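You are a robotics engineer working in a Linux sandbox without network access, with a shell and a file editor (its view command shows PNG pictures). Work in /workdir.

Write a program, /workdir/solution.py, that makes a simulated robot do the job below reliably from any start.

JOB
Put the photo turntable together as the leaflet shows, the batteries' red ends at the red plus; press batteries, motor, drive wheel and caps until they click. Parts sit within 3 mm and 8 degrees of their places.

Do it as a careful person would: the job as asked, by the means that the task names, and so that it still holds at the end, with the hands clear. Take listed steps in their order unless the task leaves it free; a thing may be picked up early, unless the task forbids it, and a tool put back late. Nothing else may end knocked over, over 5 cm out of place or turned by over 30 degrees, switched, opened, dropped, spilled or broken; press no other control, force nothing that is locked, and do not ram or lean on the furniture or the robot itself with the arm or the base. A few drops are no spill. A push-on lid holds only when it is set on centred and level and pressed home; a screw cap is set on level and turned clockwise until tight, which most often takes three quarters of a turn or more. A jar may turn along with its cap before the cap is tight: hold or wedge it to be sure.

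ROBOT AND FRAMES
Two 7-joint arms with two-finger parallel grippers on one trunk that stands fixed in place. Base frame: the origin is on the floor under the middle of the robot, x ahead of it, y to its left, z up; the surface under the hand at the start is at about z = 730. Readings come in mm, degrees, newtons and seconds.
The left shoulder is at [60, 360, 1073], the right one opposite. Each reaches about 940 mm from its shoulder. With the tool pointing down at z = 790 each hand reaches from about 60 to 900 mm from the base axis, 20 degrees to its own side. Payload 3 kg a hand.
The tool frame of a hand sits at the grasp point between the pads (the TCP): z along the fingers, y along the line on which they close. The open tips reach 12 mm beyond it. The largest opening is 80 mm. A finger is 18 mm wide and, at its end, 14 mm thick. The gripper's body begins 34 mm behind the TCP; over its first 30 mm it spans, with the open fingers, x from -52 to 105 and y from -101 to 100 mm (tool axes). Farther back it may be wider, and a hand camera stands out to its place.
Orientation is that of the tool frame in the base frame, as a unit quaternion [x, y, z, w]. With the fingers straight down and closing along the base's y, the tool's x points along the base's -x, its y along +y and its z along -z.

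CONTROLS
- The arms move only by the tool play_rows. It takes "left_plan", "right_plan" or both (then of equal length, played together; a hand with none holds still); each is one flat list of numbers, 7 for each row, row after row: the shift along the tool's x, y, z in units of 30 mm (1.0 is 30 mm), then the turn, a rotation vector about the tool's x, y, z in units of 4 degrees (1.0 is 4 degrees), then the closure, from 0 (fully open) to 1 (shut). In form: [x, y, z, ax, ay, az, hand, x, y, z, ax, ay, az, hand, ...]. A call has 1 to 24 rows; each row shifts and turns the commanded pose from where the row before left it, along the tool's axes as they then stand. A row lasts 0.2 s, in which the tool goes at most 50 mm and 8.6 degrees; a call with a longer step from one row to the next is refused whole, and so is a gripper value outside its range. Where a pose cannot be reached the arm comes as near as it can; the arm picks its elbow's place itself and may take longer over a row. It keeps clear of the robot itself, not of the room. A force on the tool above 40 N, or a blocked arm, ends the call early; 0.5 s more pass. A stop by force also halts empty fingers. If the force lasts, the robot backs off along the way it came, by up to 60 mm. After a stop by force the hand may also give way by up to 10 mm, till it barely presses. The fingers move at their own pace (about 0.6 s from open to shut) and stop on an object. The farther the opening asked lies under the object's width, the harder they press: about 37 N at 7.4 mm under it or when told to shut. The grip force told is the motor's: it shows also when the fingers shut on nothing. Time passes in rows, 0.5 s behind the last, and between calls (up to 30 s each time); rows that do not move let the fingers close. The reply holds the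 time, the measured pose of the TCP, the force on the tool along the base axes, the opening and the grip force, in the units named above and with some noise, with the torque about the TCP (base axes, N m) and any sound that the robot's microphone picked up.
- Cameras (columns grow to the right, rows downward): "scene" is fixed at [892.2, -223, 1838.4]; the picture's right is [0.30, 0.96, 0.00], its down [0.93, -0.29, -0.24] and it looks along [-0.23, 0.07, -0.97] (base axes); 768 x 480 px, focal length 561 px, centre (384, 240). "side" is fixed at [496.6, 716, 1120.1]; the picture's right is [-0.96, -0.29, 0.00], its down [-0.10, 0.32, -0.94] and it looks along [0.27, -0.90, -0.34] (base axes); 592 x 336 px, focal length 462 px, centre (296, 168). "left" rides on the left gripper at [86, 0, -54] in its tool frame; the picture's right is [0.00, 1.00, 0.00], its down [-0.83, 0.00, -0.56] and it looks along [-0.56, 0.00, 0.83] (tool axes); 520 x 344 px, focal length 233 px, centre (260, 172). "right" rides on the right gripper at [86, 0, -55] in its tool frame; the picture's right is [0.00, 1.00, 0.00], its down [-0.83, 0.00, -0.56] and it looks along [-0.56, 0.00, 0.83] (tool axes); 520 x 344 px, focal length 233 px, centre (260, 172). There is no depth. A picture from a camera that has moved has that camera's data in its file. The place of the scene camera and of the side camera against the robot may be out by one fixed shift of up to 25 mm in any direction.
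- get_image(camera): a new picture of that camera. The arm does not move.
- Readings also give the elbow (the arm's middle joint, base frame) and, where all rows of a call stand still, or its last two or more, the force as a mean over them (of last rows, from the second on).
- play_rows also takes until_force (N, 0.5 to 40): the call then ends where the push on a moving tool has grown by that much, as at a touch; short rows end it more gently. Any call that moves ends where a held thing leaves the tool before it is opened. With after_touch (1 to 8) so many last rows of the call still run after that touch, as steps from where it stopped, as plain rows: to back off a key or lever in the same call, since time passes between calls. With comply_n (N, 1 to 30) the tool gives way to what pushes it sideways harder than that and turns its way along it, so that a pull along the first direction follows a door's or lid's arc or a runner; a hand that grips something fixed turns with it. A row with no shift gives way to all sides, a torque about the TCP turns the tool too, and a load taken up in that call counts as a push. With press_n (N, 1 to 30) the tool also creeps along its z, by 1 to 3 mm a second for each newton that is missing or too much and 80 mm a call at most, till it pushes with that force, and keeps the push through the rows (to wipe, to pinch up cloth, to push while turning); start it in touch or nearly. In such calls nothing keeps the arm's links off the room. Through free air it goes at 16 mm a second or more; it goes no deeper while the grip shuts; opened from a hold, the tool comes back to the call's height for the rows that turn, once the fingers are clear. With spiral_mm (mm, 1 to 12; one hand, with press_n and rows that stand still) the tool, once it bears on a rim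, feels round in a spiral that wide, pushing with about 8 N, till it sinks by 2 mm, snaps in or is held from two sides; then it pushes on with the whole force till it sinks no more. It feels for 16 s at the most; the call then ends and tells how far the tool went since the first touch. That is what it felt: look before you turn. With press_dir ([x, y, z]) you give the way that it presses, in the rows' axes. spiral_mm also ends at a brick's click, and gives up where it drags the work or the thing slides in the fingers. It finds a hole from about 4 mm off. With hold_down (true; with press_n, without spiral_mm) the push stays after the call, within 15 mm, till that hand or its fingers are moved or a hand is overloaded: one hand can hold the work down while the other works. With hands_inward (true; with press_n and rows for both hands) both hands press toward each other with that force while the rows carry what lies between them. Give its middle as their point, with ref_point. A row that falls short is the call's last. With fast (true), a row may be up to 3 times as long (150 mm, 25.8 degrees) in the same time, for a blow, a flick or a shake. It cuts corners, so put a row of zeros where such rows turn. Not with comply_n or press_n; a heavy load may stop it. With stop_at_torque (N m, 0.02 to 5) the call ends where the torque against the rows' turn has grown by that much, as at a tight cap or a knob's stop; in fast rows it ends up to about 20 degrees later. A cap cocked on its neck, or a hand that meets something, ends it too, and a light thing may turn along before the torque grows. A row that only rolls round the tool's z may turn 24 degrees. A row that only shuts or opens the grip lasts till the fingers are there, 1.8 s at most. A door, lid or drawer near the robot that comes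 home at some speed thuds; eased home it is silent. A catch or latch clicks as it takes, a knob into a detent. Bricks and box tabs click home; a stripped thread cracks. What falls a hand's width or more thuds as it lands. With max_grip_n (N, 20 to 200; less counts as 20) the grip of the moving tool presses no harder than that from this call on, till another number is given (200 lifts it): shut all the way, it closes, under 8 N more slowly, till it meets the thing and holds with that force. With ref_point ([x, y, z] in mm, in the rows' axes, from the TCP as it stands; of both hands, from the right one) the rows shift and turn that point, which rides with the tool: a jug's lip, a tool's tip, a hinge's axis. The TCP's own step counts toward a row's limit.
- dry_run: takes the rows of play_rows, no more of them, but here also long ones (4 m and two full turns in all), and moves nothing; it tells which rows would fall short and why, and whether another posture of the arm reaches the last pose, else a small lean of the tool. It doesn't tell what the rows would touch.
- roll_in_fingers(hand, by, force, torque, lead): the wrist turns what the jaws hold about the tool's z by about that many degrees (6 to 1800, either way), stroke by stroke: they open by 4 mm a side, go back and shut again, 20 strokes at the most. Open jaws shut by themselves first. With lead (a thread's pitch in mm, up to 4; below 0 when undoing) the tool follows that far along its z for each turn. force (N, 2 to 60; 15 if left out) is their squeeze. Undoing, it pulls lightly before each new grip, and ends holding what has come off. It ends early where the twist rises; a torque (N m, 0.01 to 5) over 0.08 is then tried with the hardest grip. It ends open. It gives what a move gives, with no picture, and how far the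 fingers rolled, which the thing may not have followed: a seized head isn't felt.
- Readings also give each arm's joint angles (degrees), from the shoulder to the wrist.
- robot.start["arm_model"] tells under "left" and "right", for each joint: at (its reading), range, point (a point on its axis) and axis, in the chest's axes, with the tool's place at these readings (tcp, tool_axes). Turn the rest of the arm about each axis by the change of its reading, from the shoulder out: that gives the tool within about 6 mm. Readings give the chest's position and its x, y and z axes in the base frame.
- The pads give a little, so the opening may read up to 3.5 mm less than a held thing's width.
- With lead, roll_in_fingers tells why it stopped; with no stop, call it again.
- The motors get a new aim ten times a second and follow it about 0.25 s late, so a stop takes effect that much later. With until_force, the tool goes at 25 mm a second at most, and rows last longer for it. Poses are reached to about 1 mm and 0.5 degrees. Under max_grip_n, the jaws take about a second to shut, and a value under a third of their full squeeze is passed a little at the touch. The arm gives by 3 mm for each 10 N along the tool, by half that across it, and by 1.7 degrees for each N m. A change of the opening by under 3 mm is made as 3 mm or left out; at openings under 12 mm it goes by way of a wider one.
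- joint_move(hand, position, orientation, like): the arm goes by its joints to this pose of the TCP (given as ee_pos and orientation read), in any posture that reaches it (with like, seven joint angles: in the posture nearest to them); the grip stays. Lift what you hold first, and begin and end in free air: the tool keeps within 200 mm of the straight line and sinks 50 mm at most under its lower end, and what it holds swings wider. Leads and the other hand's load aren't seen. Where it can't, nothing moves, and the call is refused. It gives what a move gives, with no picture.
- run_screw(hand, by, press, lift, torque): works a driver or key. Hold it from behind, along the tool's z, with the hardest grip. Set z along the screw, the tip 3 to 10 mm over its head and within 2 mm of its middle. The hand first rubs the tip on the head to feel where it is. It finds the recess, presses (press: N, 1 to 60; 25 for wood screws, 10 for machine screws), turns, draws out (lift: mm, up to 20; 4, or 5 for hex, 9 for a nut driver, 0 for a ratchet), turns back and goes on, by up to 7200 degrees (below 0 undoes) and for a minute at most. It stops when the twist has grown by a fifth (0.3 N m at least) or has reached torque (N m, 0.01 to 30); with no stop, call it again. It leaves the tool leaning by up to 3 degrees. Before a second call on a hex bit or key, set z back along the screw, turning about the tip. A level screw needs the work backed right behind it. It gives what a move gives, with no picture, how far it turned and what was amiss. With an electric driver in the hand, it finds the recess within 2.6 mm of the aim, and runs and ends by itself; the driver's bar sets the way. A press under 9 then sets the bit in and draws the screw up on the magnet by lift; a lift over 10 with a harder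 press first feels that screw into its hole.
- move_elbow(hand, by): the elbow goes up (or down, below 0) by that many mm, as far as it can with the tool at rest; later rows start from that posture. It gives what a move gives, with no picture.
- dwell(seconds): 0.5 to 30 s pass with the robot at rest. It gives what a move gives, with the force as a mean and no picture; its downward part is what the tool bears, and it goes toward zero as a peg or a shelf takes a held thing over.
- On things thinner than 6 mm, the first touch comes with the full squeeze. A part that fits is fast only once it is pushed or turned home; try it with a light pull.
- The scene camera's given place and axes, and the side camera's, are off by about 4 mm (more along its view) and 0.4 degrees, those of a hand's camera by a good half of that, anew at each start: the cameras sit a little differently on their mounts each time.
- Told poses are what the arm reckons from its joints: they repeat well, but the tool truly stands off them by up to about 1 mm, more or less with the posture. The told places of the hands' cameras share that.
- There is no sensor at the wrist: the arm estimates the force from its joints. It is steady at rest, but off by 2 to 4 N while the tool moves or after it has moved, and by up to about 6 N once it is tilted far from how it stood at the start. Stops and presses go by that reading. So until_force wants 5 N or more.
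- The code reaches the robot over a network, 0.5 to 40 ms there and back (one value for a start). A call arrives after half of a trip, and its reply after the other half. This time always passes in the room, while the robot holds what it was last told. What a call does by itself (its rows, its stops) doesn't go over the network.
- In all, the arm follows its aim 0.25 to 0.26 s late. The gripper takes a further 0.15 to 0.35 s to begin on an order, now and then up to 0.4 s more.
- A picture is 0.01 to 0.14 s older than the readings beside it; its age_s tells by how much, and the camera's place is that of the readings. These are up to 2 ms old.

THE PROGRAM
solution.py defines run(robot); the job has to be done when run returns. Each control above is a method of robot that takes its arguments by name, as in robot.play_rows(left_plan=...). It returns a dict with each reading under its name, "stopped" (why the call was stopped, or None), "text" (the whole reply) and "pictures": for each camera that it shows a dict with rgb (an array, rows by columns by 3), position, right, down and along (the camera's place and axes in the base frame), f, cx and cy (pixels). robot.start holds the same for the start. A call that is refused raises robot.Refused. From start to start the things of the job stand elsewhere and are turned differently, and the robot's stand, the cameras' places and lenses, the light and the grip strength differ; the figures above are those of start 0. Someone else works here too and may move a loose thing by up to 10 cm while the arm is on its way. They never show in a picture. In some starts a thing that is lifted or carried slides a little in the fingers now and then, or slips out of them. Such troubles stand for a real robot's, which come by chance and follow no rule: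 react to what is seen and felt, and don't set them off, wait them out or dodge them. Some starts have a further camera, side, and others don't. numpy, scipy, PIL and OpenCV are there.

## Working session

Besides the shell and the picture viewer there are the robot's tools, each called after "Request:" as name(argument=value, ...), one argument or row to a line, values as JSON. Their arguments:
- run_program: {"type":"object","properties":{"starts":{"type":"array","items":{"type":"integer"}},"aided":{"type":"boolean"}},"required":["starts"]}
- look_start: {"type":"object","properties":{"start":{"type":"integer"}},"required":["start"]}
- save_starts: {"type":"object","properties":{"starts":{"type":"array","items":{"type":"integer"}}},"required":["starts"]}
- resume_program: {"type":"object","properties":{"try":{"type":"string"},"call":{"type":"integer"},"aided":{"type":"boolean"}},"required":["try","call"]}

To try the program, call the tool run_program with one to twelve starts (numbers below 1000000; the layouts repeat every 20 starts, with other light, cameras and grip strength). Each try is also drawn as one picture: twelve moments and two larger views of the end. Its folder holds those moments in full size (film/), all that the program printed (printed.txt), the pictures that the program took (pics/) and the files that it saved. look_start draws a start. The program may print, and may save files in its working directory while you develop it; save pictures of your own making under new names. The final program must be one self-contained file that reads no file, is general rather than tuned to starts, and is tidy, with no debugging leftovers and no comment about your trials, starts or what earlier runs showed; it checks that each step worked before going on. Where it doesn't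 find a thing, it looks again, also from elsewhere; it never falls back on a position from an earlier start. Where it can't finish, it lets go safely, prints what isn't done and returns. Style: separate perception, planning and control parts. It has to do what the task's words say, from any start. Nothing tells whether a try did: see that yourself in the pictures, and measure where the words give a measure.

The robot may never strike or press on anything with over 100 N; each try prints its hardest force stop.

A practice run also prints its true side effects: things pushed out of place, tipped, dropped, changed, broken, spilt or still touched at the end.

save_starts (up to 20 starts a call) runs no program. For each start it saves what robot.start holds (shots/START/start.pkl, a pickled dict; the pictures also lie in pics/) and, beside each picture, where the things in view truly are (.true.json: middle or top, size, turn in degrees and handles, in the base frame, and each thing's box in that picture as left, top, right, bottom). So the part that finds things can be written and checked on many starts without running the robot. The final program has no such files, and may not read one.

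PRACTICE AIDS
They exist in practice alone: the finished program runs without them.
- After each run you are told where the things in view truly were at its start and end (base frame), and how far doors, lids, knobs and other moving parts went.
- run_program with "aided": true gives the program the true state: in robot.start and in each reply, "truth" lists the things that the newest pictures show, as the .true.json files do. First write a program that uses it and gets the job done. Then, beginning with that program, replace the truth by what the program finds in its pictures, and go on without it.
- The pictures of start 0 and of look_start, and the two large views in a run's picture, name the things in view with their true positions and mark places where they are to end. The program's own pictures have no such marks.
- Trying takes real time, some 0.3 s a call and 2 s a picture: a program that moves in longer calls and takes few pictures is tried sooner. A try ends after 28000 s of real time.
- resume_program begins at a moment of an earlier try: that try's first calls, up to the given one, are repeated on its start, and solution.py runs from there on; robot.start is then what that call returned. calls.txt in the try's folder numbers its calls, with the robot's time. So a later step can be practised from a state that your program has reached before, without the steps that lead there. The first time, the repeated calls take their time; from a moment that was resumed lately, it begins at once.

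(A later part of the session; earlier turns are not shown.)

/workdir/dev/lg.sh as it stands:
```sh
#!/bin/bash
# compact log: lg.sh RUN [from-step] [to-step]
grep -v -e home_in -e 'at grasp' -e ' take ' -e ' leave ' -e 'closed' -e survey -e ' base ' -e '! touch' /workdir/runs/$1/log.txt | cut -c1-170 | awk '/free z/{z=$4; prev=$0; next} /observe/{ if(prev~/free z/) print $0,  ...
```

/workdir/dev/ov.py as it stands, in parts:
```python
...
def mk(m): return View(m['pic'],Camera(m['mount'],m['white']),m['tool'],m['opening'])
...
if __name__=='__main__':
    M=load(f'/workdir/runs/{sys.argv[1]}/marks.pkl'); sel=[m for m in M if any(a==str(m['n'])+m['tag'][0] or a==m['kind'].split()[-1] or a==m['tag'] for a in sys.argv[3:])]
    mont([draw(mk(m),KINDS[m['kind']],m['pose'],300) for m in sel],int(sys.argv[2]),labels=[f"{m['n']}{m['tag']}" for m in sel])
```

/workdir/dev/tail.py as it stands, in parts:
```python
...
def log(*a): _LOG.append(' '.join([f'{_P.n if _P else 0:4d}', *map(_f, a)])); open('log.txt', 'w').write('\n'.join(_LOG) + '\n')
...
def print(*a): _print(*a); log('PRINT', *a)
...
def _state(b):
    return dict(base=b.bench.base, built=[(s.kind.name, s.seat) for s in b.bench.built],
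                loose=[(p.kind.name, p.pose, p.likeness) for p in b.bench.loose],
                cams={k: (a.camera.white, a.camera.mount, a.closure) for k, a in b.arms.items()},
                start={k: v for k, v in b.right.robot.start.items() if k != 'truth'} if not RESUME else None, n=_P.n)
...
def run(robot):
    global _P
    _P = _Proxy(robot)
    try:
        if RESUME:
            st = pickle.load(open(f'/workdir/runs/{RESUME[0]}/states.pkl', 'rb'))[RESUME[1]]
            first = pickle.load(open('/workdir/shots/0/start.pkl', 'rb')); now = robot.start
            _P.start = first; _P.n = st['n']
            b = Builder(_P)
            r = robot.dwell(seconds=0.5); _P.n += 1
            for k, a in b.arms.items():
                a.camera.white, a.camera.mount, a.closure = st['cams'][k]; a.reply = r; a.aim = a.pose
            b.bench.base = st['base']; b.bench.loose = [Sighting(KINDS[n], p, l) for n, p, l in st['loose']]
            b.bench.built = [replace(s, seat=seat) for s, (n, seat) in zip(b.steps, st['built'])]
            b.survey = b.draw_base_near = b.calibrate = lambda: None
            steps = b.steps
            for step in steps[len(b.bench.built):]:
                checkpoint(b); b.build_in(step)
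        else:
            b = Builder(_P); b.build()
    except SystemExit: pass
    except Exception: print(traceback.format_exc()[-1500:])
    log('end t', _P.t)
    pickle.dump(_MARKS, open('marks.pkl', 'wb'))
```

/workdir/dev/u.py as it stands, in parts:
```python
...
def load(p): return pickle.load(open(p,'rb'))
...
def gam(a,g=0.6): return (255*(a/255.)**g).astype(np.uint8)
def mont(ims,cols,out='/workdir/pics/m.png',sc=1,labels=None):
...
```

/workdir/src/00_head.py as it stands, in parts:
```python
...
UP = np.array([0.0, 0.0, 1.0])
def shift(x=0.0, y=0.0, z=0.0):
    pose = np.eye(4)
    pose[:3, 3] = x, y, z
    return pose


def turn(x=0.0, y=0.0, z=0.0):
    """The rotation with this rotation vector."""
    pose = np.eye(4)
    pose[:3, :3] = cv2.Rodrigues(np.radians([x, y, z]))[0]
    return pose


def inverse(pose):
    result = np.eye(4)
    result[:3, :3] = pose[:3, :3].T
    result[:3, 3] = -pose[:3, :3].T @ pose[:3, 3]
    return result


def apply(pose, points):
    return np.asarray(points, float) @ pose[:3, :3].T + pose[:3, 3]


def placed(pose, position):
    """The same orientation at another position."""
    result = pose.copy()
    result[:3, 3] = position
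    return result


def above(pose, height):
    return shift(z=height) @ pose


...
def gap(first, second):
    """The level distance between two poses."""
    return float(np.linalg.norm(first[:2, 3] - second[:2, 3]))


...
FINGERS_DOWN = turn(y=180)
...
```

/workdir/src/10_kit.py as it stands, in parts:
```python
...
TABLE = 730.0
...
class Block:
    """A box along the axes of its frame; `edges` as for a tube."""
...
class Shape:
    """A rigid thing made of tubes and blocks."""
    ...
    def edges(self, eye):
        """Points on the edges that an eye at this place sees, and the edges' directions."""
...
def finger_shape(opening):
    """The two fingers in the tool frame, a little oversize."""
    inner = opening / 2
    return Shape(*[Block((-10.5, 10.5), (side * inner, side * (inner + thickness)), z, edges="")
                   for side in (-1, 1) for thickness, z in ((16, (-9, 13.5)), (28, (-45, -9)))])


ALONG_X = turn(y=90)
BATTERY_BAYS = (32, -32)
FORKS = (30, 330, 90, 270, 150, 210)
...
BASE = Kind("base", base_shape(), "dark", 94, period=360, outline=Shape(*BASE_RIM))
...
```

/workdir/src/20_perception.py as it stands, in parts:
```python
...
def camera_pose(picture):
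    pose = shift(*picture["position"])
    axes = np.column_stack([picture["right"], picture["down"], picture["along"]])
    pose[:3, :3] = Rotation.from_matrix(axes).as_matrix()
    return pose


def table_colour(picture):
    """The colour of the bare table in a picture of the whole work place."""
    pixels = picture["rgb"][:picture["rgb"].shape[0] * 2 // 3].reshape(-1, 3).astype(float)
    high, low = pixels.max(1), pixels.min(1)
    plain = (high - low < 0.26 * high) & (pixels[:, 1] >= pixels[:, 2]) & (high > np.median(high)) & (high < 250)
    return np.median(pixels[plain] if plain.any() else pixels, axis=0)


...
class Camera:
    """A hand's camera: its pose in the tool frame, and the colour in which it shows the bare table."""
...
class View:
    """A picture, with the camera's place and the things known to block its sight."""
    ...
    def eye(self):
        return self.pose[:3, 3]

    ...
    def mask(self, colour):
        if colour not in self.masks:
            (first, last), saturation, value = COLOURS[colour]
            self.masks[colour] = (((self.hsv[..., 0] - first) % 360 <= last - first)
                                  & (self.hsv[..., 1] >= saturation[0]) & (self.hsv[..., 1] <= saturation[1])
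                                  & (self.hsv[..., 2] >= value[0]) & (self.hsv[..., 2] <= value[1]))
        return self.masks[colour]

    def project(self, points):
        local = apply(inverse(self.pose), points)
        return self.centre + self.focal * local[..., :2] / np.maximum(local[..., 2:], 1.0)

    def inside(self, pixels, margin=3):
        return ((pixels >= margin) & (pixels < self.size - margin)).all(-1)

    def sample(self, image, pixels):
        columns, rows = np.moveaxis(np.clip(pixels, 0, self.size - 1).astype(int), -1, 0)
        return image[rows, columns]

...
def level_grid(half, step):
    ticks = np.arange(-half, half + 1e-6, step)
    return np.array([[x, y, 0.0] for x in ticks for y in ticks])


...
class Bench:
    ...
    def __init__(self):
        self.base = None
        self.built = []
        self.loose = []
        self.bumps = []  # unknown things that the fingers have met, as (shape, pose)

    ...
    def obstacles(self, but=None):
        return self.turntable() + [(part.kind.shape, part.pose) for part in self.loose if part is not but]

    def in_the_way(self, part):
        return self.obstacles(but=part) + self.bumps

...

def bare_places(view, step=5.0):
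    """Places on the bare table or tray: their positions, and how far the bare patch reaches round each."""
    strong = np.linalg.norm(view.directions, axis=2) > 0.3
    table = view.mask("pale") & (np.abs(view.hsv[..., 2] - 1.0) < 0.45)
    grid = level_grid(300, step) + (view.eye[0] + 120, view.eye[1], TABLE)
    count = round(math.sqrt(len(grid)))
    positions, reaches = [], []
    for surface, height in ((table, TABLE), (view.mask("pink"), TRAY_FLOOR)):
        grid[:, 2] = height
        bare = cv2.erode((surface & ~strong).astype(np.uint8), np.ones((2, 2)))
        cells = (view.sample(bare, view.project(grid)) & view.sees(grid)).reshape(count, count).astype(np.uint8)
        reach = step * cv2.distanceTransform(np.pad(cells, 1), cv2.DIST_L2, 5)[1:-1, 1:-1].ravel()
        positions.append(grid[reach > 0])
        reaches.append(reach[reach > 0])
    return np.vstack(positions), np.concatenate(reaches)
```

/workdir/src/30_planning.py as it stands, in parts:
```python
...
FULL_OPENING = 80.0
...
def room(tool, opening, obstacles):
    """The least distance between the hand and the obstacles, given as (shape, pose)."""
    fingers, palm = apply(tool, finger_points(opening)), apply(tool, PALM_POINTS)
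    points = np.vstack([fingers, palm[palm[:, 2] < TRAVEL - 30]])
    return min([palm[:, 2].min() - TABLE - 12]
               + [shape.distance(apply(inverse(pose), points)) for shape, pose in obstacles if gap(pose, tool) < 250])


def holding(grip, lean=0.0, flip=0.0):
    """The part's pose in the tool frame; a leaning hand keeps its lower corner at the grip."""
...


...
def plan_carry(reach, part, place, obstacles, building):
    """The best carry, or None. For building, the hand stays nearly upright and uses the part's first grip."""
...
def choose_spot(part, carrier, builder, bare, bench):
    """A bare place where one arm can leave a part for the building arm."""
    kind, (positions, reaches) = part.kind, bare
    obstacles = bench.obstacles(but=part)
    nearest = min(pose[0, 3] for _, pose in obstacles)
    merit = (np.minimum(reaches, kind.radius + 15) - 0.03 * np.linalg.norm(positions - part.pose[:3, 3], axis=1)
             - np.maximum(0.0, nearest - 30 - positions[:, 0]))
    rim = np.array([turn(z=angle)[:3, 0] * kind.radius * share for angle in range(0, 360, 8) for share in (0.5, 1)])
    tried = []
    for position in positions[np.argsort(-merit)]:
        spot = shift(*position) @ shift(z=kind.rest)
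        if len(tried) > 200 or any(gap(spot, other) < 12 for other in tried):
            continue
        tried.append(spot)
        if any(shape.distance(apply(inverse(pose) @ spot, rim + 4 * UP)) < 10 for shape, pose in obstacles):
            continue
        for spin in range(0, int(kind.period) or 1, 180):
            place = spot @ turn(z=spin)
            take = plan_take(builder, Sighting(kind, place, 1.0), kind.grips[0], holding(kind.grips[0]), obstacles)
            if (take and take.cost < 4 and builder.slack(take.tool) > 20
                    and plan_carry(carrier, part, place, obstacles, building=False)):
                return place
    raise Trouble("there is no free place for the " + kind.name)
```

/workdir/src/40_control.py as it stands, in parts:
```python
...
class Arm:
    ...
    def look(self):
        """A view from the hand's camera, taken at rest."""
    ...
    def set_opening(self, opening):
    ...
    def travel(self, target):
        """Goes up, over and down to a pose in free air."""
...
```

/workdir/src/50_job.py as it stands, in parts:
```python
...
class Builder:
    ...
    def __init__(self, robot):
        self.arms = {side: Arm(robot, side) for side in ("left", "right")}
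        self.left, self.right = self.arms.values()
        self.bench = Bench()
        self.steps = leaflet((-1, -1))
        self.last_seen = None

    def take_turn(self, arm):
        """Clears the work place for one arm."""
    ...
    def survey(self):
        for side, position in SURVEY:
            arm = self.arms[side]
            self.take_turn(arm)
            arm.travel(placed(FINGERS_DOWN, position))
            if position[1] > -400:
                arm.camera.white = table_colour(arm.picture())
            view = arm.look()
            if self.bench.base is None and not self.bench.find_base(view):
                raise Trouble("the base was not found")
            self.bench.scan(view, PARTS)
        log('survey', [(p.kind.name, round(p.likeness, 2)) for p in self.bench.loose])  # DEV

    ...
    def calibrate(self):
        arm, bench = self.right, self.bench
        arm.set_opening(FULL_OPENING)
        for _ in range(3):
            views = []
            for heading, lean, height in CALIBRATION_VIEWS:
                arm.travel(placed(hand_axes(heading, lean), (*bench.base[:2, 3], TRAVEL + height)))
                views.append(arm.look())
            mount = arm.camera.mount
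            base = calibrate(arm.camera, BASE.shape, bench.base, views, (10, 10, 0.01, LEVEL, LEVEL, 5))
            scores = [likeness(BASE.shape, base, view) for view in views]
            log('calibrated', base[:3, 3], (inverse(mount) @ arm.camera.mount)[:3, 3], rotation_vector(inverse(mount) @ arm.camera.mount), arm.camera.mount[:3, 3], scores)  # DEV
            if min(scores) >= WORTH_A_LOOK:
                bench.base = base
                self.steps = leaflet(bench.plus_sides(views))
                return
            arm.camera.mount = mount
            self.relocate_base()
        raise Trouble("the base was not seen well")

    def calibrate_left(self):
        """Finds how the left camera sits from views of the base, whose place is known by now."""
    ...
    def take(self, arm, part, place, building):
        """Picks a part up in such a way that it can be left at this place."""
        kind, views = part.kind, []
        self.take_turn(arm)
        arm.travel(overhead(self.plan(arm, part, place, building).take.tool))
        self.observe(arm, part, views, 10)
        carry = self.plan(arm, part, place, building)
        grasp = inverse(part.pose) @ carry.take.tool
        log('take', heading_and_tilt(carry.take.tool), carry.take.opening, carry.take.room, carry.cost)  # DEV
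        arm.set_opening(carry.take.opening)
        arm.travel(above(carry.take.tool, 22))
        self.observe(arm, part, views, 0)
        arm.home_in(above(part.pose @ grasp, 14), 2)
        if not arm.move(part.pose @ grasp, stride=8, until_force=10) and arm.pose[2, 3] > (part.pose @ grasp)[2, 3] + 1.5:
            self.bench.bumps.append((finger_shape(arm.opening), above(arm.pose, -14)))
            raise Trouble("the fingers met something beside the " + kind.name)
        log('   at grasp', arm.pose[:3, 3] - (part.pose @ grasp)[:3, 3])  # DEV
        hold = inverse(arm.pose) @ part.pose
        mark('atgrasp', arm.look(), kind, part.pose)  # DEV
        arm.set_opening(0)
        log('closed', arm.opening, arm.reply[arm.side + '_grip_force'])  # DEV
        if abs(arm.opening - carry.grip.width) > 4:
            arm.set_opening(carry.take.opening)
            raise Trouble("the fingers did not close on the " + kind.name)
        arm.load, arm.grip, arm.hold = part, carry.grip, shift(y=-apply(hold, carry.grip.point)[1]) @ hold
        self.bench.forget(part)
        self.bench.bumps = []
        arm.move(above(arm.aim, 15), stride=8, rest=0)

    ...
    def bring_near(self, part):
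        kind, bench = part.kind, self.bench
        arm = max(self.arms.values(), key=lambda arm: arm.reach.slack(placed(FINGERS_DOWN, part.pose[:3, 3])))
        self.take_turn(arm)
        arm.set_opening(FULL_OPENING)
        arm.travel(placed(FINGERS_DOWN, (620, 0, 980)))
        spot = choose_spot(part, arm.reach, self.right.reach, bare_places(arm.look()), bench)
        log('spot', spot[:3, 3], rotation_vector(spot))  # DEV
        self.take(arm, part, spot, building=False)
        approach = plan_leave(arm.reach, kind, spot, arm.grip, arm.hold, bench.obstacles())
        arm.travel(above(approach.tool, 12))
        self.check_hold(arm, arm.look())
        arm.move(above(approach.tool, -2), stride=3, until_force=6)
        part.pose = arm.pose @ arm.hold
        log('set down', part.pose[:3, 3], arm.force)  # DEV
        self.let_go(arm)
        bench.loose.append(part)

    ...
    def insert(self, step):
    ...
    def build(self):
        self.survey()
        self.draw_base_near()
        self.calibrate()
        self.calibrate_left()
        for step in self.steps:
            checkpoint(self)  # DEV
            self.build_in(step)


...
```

View /workdir/pics/m.png

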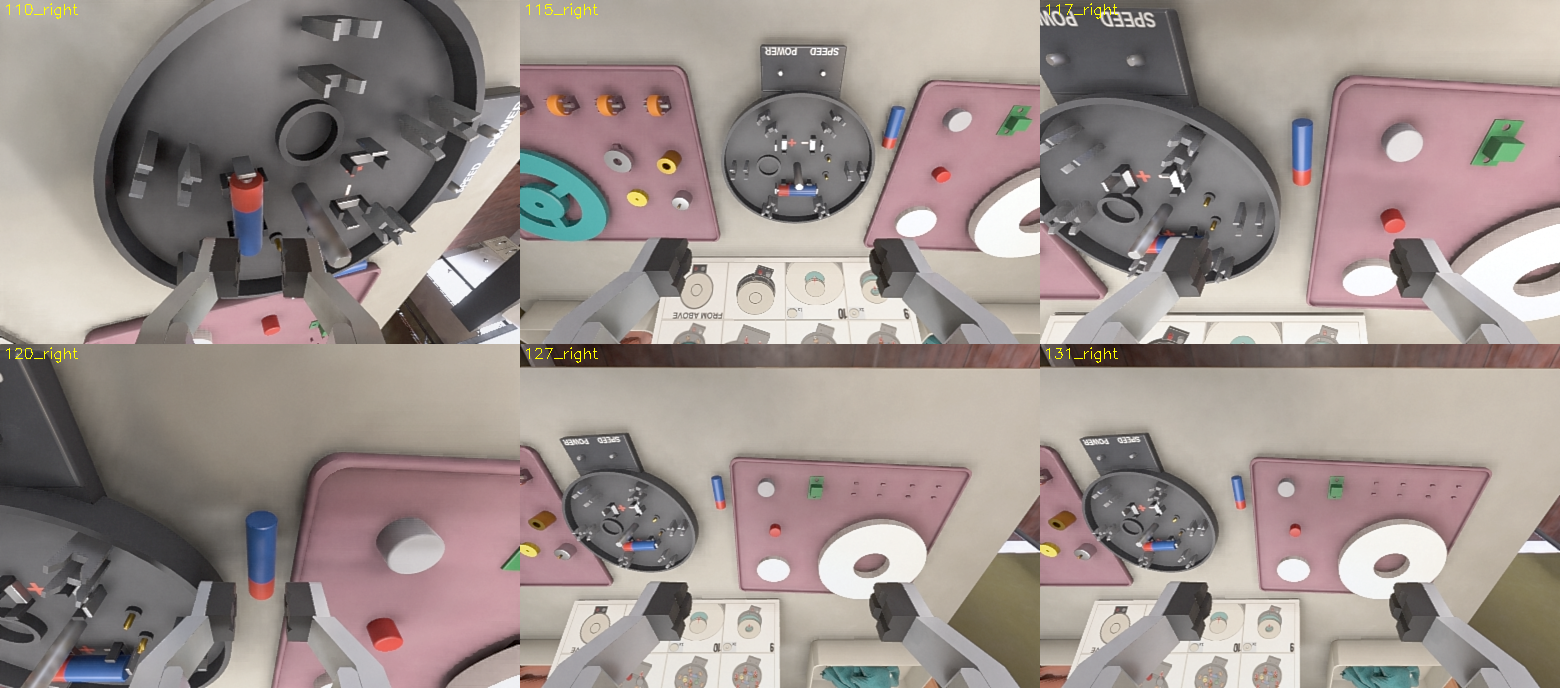

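```bash
cd /workdir; python3 - <<'EOF'
p='/workdir/src/10_kit.py'; s=open(p).read()
s=s.replace('''ALONG_X = turn(y=90)
''','''def bump_shape(opening):
    """Whatever stops the finger tips from going lower, in the tool frame."""
    return Shape(*[Block((-9, 9), (side * opening / 2, side * (opening / 2 + 14)), (10, 35), edges="")
                   for side in (-1, 1)])


def rim_shape(length, width):
    """The rim of a tray, about its middle on the table."""
    walls = [(length / 2, width / 2, angle) for angle in (0, 180)] + [(width / 2, length / 2, angle) for angle in (90, 270)]
    return Shape(*[Block((far - 6, far), (-wide, wide), (0, 11), frame=turn(z=angle), edges="")
                   for far, wide, angle in walls])


ALONG_X = turn(y=90)
''',1)
open(p,'w').write(s)
p='/workdir/src/20_perception.py'; s=open(p).read()
s=s.replace('''        self.bumps = []  #''','''        self.rims = []   # of the trays, as (shape, pose)
        self.bumps = []  #''').replace("self.obstacles(but=part) + self.bumps","self.obstacles(but=part) + self.rims + self.bumps")
s=s.replace('''def bare_places(''','''def tray_rims(views, step=2.0):
    """The rims of the trays that the views show, as (shape, pose)."""
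    grid = level_grid(600, step) + (*np.mean([view.eye[:2] for view in views], axis=0), TABLE)
    pink = np.zeros(len(grid), bool)
    for view in views:
        foot, top = view.project(grid), view.project(grid + 10 * UP)
        pink |= view.inside(foot) & view.sample(view.mask("pink"), foot) & view.sample(view.mask("pink"), top)
    cells = pink.reshape(round(math.sqrt(len(grid))), -1).astype(np.uint8)
    count, labels, stats, _ = cv2.connectedComponentsWithStats(cv2.morphologyEx(cells, cv2.MORPH_OPEN, np.ones((5, 5))))
    rims = []
    for label in range(1, count):
        if stats[label, cv2.CC_STAT_AREA] * step ** 2 > 150 ** 2:
            (x, y), (length, width), angle = cv2.minAreaRect(grid[labels.ravel() == label, :2].astype(np.float32))
            rims.append((rim_shape(length + step, width + step), shift(x, y, TABLE) @ turn(z=angle)))
            log('tray', x, y, length, width, angle)  # DEV
    return rims


def bare_places(''')
open(p,'w').write(s)
p='/workdir/src/30_planning.py'; s=open(p).read()
s=s.replace("for shape, pose in obstacles if gap(pose, tool) < 250]","for shape, pose in obstacles if gap(pose, tool) < 280]")
s=s.replace('''    obstacles = bench.obstacles(but=part)
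    nearest''','''    obstacles, in_the_way = bench.obstacles(but=part), bench.in_the_way(part)
    nearest''').replace("holding(kind.grips[0]), obstacles)","holding(kind.grips[0]), in_the_way)").replace("plan_carry(carrier, part, place, obstacles, building=False)","plan_carry(carrier, part, place, in_the_way, building=False)")
open(p,'w').write(s)
p='/workdir/src/50_job.py'; s=open(p).read()
s=s.replace("(finger_shape(arm.opening), above(arm.pose, -14))","(bump_shape(arm.opening), arm.pose)")
s=s.replace('''        arm.set_opening(FULL_OPENING)
        arm.travel(placed(FINGERS_DOWN, (620, 0, 980)))
''','''        arm.travel(placed(FINGERS_DOWN, (620, 0, 980)))
        arm.set_opening(FULL_OPENING)
''')
s=s.replace('''            view = arm.look()
            if self.bench.base is None''','''            view = arm.look()
            self.overviews.append(view)
            if self.bench.base is None''').replace("        self.last_seen = None\n","        self.last_seen = None\n        self.overviews = []\n",1)
s=s.replace('''        self.calibrate_left()
        for''','''        self.calibrate_left()
        self.bench.rims = tray_rims(self.overviews)
        for''')
open(p,'w').write(s)
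p='/workdir/dev/tail.py'; s=open(p).read()
s=s.replace("return dict(base=b.bench.base,","return dict(rims=[(2*sh.solids[0][0].bounds[0,1], 2*sh.solids[0][0].bounds[1,1], p) for sh, p in b.bench.rims], base=b.bench.base,")
s=s.replace("            b.bench.base = st['base'];","            b.bench.rims = [(rim_shape(l, w), p) for l, w, p in st.get('rims', [])]\n            b.bench.base = st['base'];")
open(p,'w').write(s)
EOF
cat > /tmp/a.py <<'EOF'
import sys; sys.path.insert(0,'/workdir/dev')
from ov import *
import ov,time
ov.log=lambda *a: print('  ',np.round(a[1:],1))
for s in (1,3,4,26,13):
    L=load(f'runs/007_start{s}/log.pkl'); t=time.time()
    V=[View(e['pic'],Camera(inverse(e['pose'])@camera_pose(e['pic']),table_colour(L[0 if e['hand']=='left' else 2]['pic'])),e['pose'],80) for e in L[:3]]
    print(s); tray_rims(V); print(time.time()-t)
EOF
python3 /tmp/a.py; dev/build.sh dev 99 012_start26 1
```

```text
1
   [ 755.1 -489.5  325.5  263.5   86.8]
   [784.1  83.  328.1 268.2  87.7]
0.4500110149383545
3
   [ 767.4 -481.7  328.3  268.7   89.2]
   [774.3  97.6 331.6 273.2  87.8]
0.4335591793060303
4
   [ 753.  -490.3  329.5  270.9   85.2]
   [771.5  87.1 324.6 276.9  85.9]
0.3741161823272705
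26
   [ 763.4 -483.9  324.   266.    90. ]
   [782.7  88.  330.1 271.3  87.7]
0.36527347564697266
13
   [ 741.3 -494.   270.7  330.3    4.2]
   [795.1  93.4 330.  273.5  89.3]
0.40486693382263184
```

Request:
resume_program(
  try="012_start26",
  call=89,
)

```text
start 26: the program ran to its end; ended at 390 s after 201 calls; force stops 0; side effects: turn roller is still touched; picture: runs/014_start26/film.png
truly, at the start (base frame, mm): turntable base middle [785.0, -200.0, 759.0], turned -90.0 degrees; roller middle [669.0, -355.0, 747.0], turned -90.0 degrees; roller middle [669.0, -407.0, 747.0], turned -90.0 degrees; roller middle [669.0, -459.0, 747.0], turned -90.0 degrees; roller middle [669.0, -511.0, 747.0], turned -90.0 degrees; roller middle [669.0, -563.0, 747.0], turned -90.0 degrees; roller middle [669.0, -615.0, 747.0], turned -90.0 degrees; circuit board middle [688.0, 48.0, 742.0], turned -93.0 degrees; brass bush middle [740.0, -360.0, 746.0], turned -90.0 degrees; thrust bearing middle [740.0, -425.0, 744.0], turned -90.0 degrees; carrier wheel middle [805.0, -553.0, 745.0], turned -90.0 degrees; platter ring middle [826.0, 152.0, 749.0], turned -93.0 degrees; battery middle [694.0, 203.0, 742.0], turned -93.0 degrees; battery middle [690.0, 123.0, 742.0], turned -93.0 degrees; motor middle [805.0, -360.0, 748.0], turned -90.0 degrees; drive wheel middle [805.0, -425.0, 739.0], turned -90.0 degrees
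truly, at the end (base frame, mm): turntable base middle [726.0, -200.0, 759.0], turned -90.0 degrees; roller middle [808.0, -235.0, 759.0], turned 150.0 degrees; roller middle [809.0, -165.0, 759.0], turned -150.0 degrees; roller middle [747.0, -130.0, 781.0], turned -90.0 degrees; roller middle [669.0, -511.0, 747.0], turned -90.0 degrees; roller middle [669.0, -563.0, 747.0], turned -90.0 degrees; roller middle [669.0, -615.0, 747.0], turned -90.0 degrees; circuit board middle [747.0, -162.0, 752.0], turned -91.0 degrees; brass bush middle [740.0, -360.0, 746.0], turned -90.0 degrees; thrust bearing middle [740.0, -425.0, 744.0], turned -90.0 degrees; carrier wheel middle [805.0, -553.0, 745.0], turned -90.0 degrees; platter ring middle [827.0, 153.0, 749.0], turned -92.0 degrees; battery middle [715.0, -200.0, 754.0], turned -91.0 degrees; battery middle [779.0, -200.0, 753.0], turned -91.0 degrees; motor middle [747.0, -236.0, 755.0], turned 0.0 degrees; drive wheel middle [747.0, -236.0, 765.0], turned 0.0 degrees
the fingers met something beside the battery
the fingers met something beside the battery
Traceback (most recent call last):
  File "solution.py", line 1497, in run
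    checkpoint(b); b.build_in(step)
                   ~~~~~~~~~~^^^^^^
  File "solution.py", line 1418, in build_in
    self.insert(step)
    ~~~~~~~~~~~^^^^^^
  File "solution.py", line 1347, in insert
    raise Trouble("the base is not where it was")
<run_path>.Trouble: the base is not where it was
```

```bash
cd /workdir; dev/lg.sh 014_start26
```

```text
  90 === step 1 battery t 0
  98 observe battery [697.75 -89.16 737.20] [0.00 0.00 0.19] 0.72 fz 0.72
 101 PRINT the fingers met something beside the battery
 104 spot [637.71 -93.08 737.20] [0.00 0.00 0.00]
 109 observe battery [697.32 -88.26 737.20] [-0.00 0.00 0.47] 0.71 fz 0.55
 117 hold [0.02 -0.20 0.25] [-0.05 -0.00 0.27] 0.75
 118 set down [637.69 -93.48 736.95] [0.10 0.40 0.70]
 125 observe battery [637.67 -84.01 737.20] [0.00 0.05 -0.26] 0.73 fz 0.50
 128 PRINT the fingers met something beside the battery
 131 spot [639.85 -284.56 737.20] [0.00 0.00 0.00]
 136 observe battery [637.53 -83.39 737.20] [0.00 0.05 0.14] 0.86 fz 0.87
 144 hold [0.01 -0.21 -0.10] [0.01 0.00 -0.00] 0.67
 145 set down [641.11 -284.70 737.30] [-1.00 0.50 1.50]
 152 observe battery [641.22 -283.69 737.20] [0.00 0.04 -0.25] 0.69 fz 0.80
 160 hold [0.01 0.05 -0.44] [-0.00 -0.11 -0.22] 0.67
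 164 probe 0 0 [0.38 -0.09 6.52] entry 10 [1.90 1.80 1.00]
 165    > heard: snap
 165 down [0.48 -0.19 0.72] [0.20 0.70 5.60] True
 168 placed [0.25 0.14 0.77] 0.63
 168 === step 2 motor t 243.00
 173 observe motor [805.22 -359.52 735.00] [-0.00 0.00 -0.00] 0.70 fz -0.14
 181 hold [-0.01 -0.16 0.05] [0.01 0.05 0.00] 0.76
 185 probe 0 0 [-0.05 0.09 2.74] entry 6 [-0.10 1.10 -0.40]
 186 down [0.25 0.19 1.54] [-1.20 0.60 4.30] False
 187 press 12 [0.45 0.29 1.44] [-3.30 0.80 11.30] False
 188    > heard: snap
 188 press 20 [0.55 0.49 0.24] [-7.20 0.40 19.50] True
 191 placed [0.08 0.93 -0.19] 0.51
 191 === step 3 circuit board t 275.90
 196 observe circuit board [688.63 49.33 735.00] [-0.00 0.00 87.56] 0.87 fz 0.03
 204 hold [0.00 -0.11 0.23] [-0.00 -0.05 0.02] 0.45
 208 probe 0 0 [0.15 0.02 3.89] entry 7.50 [-0.10 0.50 0.60]
 209 down [0.05 -0.08 1.29] [-0.70 2.10 0.30] False
 212 placed [0.01 -0.01 0.21] 0.69
 212 === step 4 drive wheel t 297.80
 217 observe drive wheel [805.04 -424.62 735.00] [-0.00 -0.00 -0.00] 0.95 fz 0.29
 225 hold [0.00 -0.12 -0.79] [-0.01 -0.10 -0.00] 0.83
 229 probe 0 0 [0.51 -0.11 4.28] entry 8 [-0.60 1.10 0.00]
 230 down [0.71 0.09 1.98] [-1.60 1.10 4.30] False
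 231 press 12 [0.91 0.29 1.78] [-3.90 1.20 11.40] False
 232    > heard: snap
 232 press 20 [0.71 0.09 0.78] [-8.20 0.40 19.10] True
 235 placed [0.13 -0.09 0.91] 0.93
 235 === step 5 roller t 326.60
 240 observe roller [668.26 -406.30 746.40] [0.00 -0.00 89.69] 0.43 fz 0.05
 248 hold [-0.01 -0.02 -0.41] [0.00 0.02 0.07] 0.54
 252 probe 0 0 [0.10 -0.08 9.28] entry 13 [-0.10 1.40 0.70]
 253 down [0.20 -0.48 0.88] [-0.40 1.30 0.70] False
 256 placed [0.00 -0.06 -0.38] 0.53
 256 === step 6 roller t 348.80
 261 observe roller [668.45 -354.24 746.40] [0.00 -0.00 89.70] 0.45 fz 0.23
 269 hold [-0.00 -0.06 -0.30] [0.00 0.01 0.03] 0.68
 273 probe 0 0 [-0.05 -0.43 9.22] entry 13 [0.40 1.50 0.50]
 274 down [0.05 -0.33 0.42] [-0.10 1.40 0.60] False
 277 placed [-0.78 0.11 -0.11] 0.55
 277 === step 7 roller t 373.30
 282 observe roller [668.52 -458.05 746.40] [0.00 -0.00 89.77] 0.41 fz 0.39
 290 hold [-0.01 -0.02 -0.38] [0.00 0.01 0.04] 0.70
 290 PRINT Traceback (most recent call last):
  File "solution.py", line 1497, in run
    checkpoint(b); b.build_in(step)
                   ~~~~~~~~~~^^^^^^
  File "solution.py", line 1418, in build_in
    self.insert(step)
    ~~~~~~~~~~~^^^^^^
  File "solution.py", line 1347, in insert

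 290 end t 390.20
```

```bash
cd /workdir; grep ' base ' runs/014_start26/log.txt | grep -v PRINT| cut -c1-60 | paste - - ; cat > /tmp/a.py <<'EOF'
import sys; sys.path.insert(0,'/workdir/dev')
from ov import *
M=load(f'runs/{sys.argv[1]}/marks.pkl'); ims=[];lab=[]
for m in M:
    if m['tag']=='base' and str(m['n']) in sys.argv[2:]:
        v=mk(m); im=cv2.resize(gam(m['pic']['rgb'],.6),None,fx=1.6,fy=1.6,interpolation=cv2.INTER_CUBIC)
        P,T=v.edges(BASE.shape,m['pose'])
        for p in v.project(apply(m['pose'],P))*1.6: cv2.circle(im,tuple(((p-.5)*8).astype(int)),6,(0,255,0),-1,cv2.LINE_AA,3)
        ims.append(im); lab.append(m['n'])
mont(ims,2,labels=lab)
EOF
cp /tmp/a.py dev/ovb.py; python3 dev/ovb.py 014_start26 290 269
```

```text
 160 base [745.94 -199.62 730.31] -0.34 0.73	 168 base [745.85 -199.48 730.26] -0.25 0.75
 181 base [746.30 -199.45 730.38] -0.45 0.70	 191 base [746.27 -199.61 730.49] -0.30 0.68
 204 base [746.15 -199.62 730.55] -0.48 0.69	 212 base [746.10 -199.61 730.48] -0.46 0.45
 225 base [746.25 -199.69 730.33] -0.31 0.67	 235 base [747.07 -199.69 730.34] -0.31 0.70
 248 base [746.78 -199.55 730.40] -0.30 0.76	 256 base [746.93 -199.53 730.54] -0.30 0.75
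 269 base [746.81 -199.04 730.40] -0.35 0.73	 277 base [746.71 -199.63 730.31] -0.30 0.72
 290 base [746.55 -199.45 730.42] -0.22 0.00	    raise Trouble("the base is not where it was")
<run_path>.Trouble: the base is not where it was	
```

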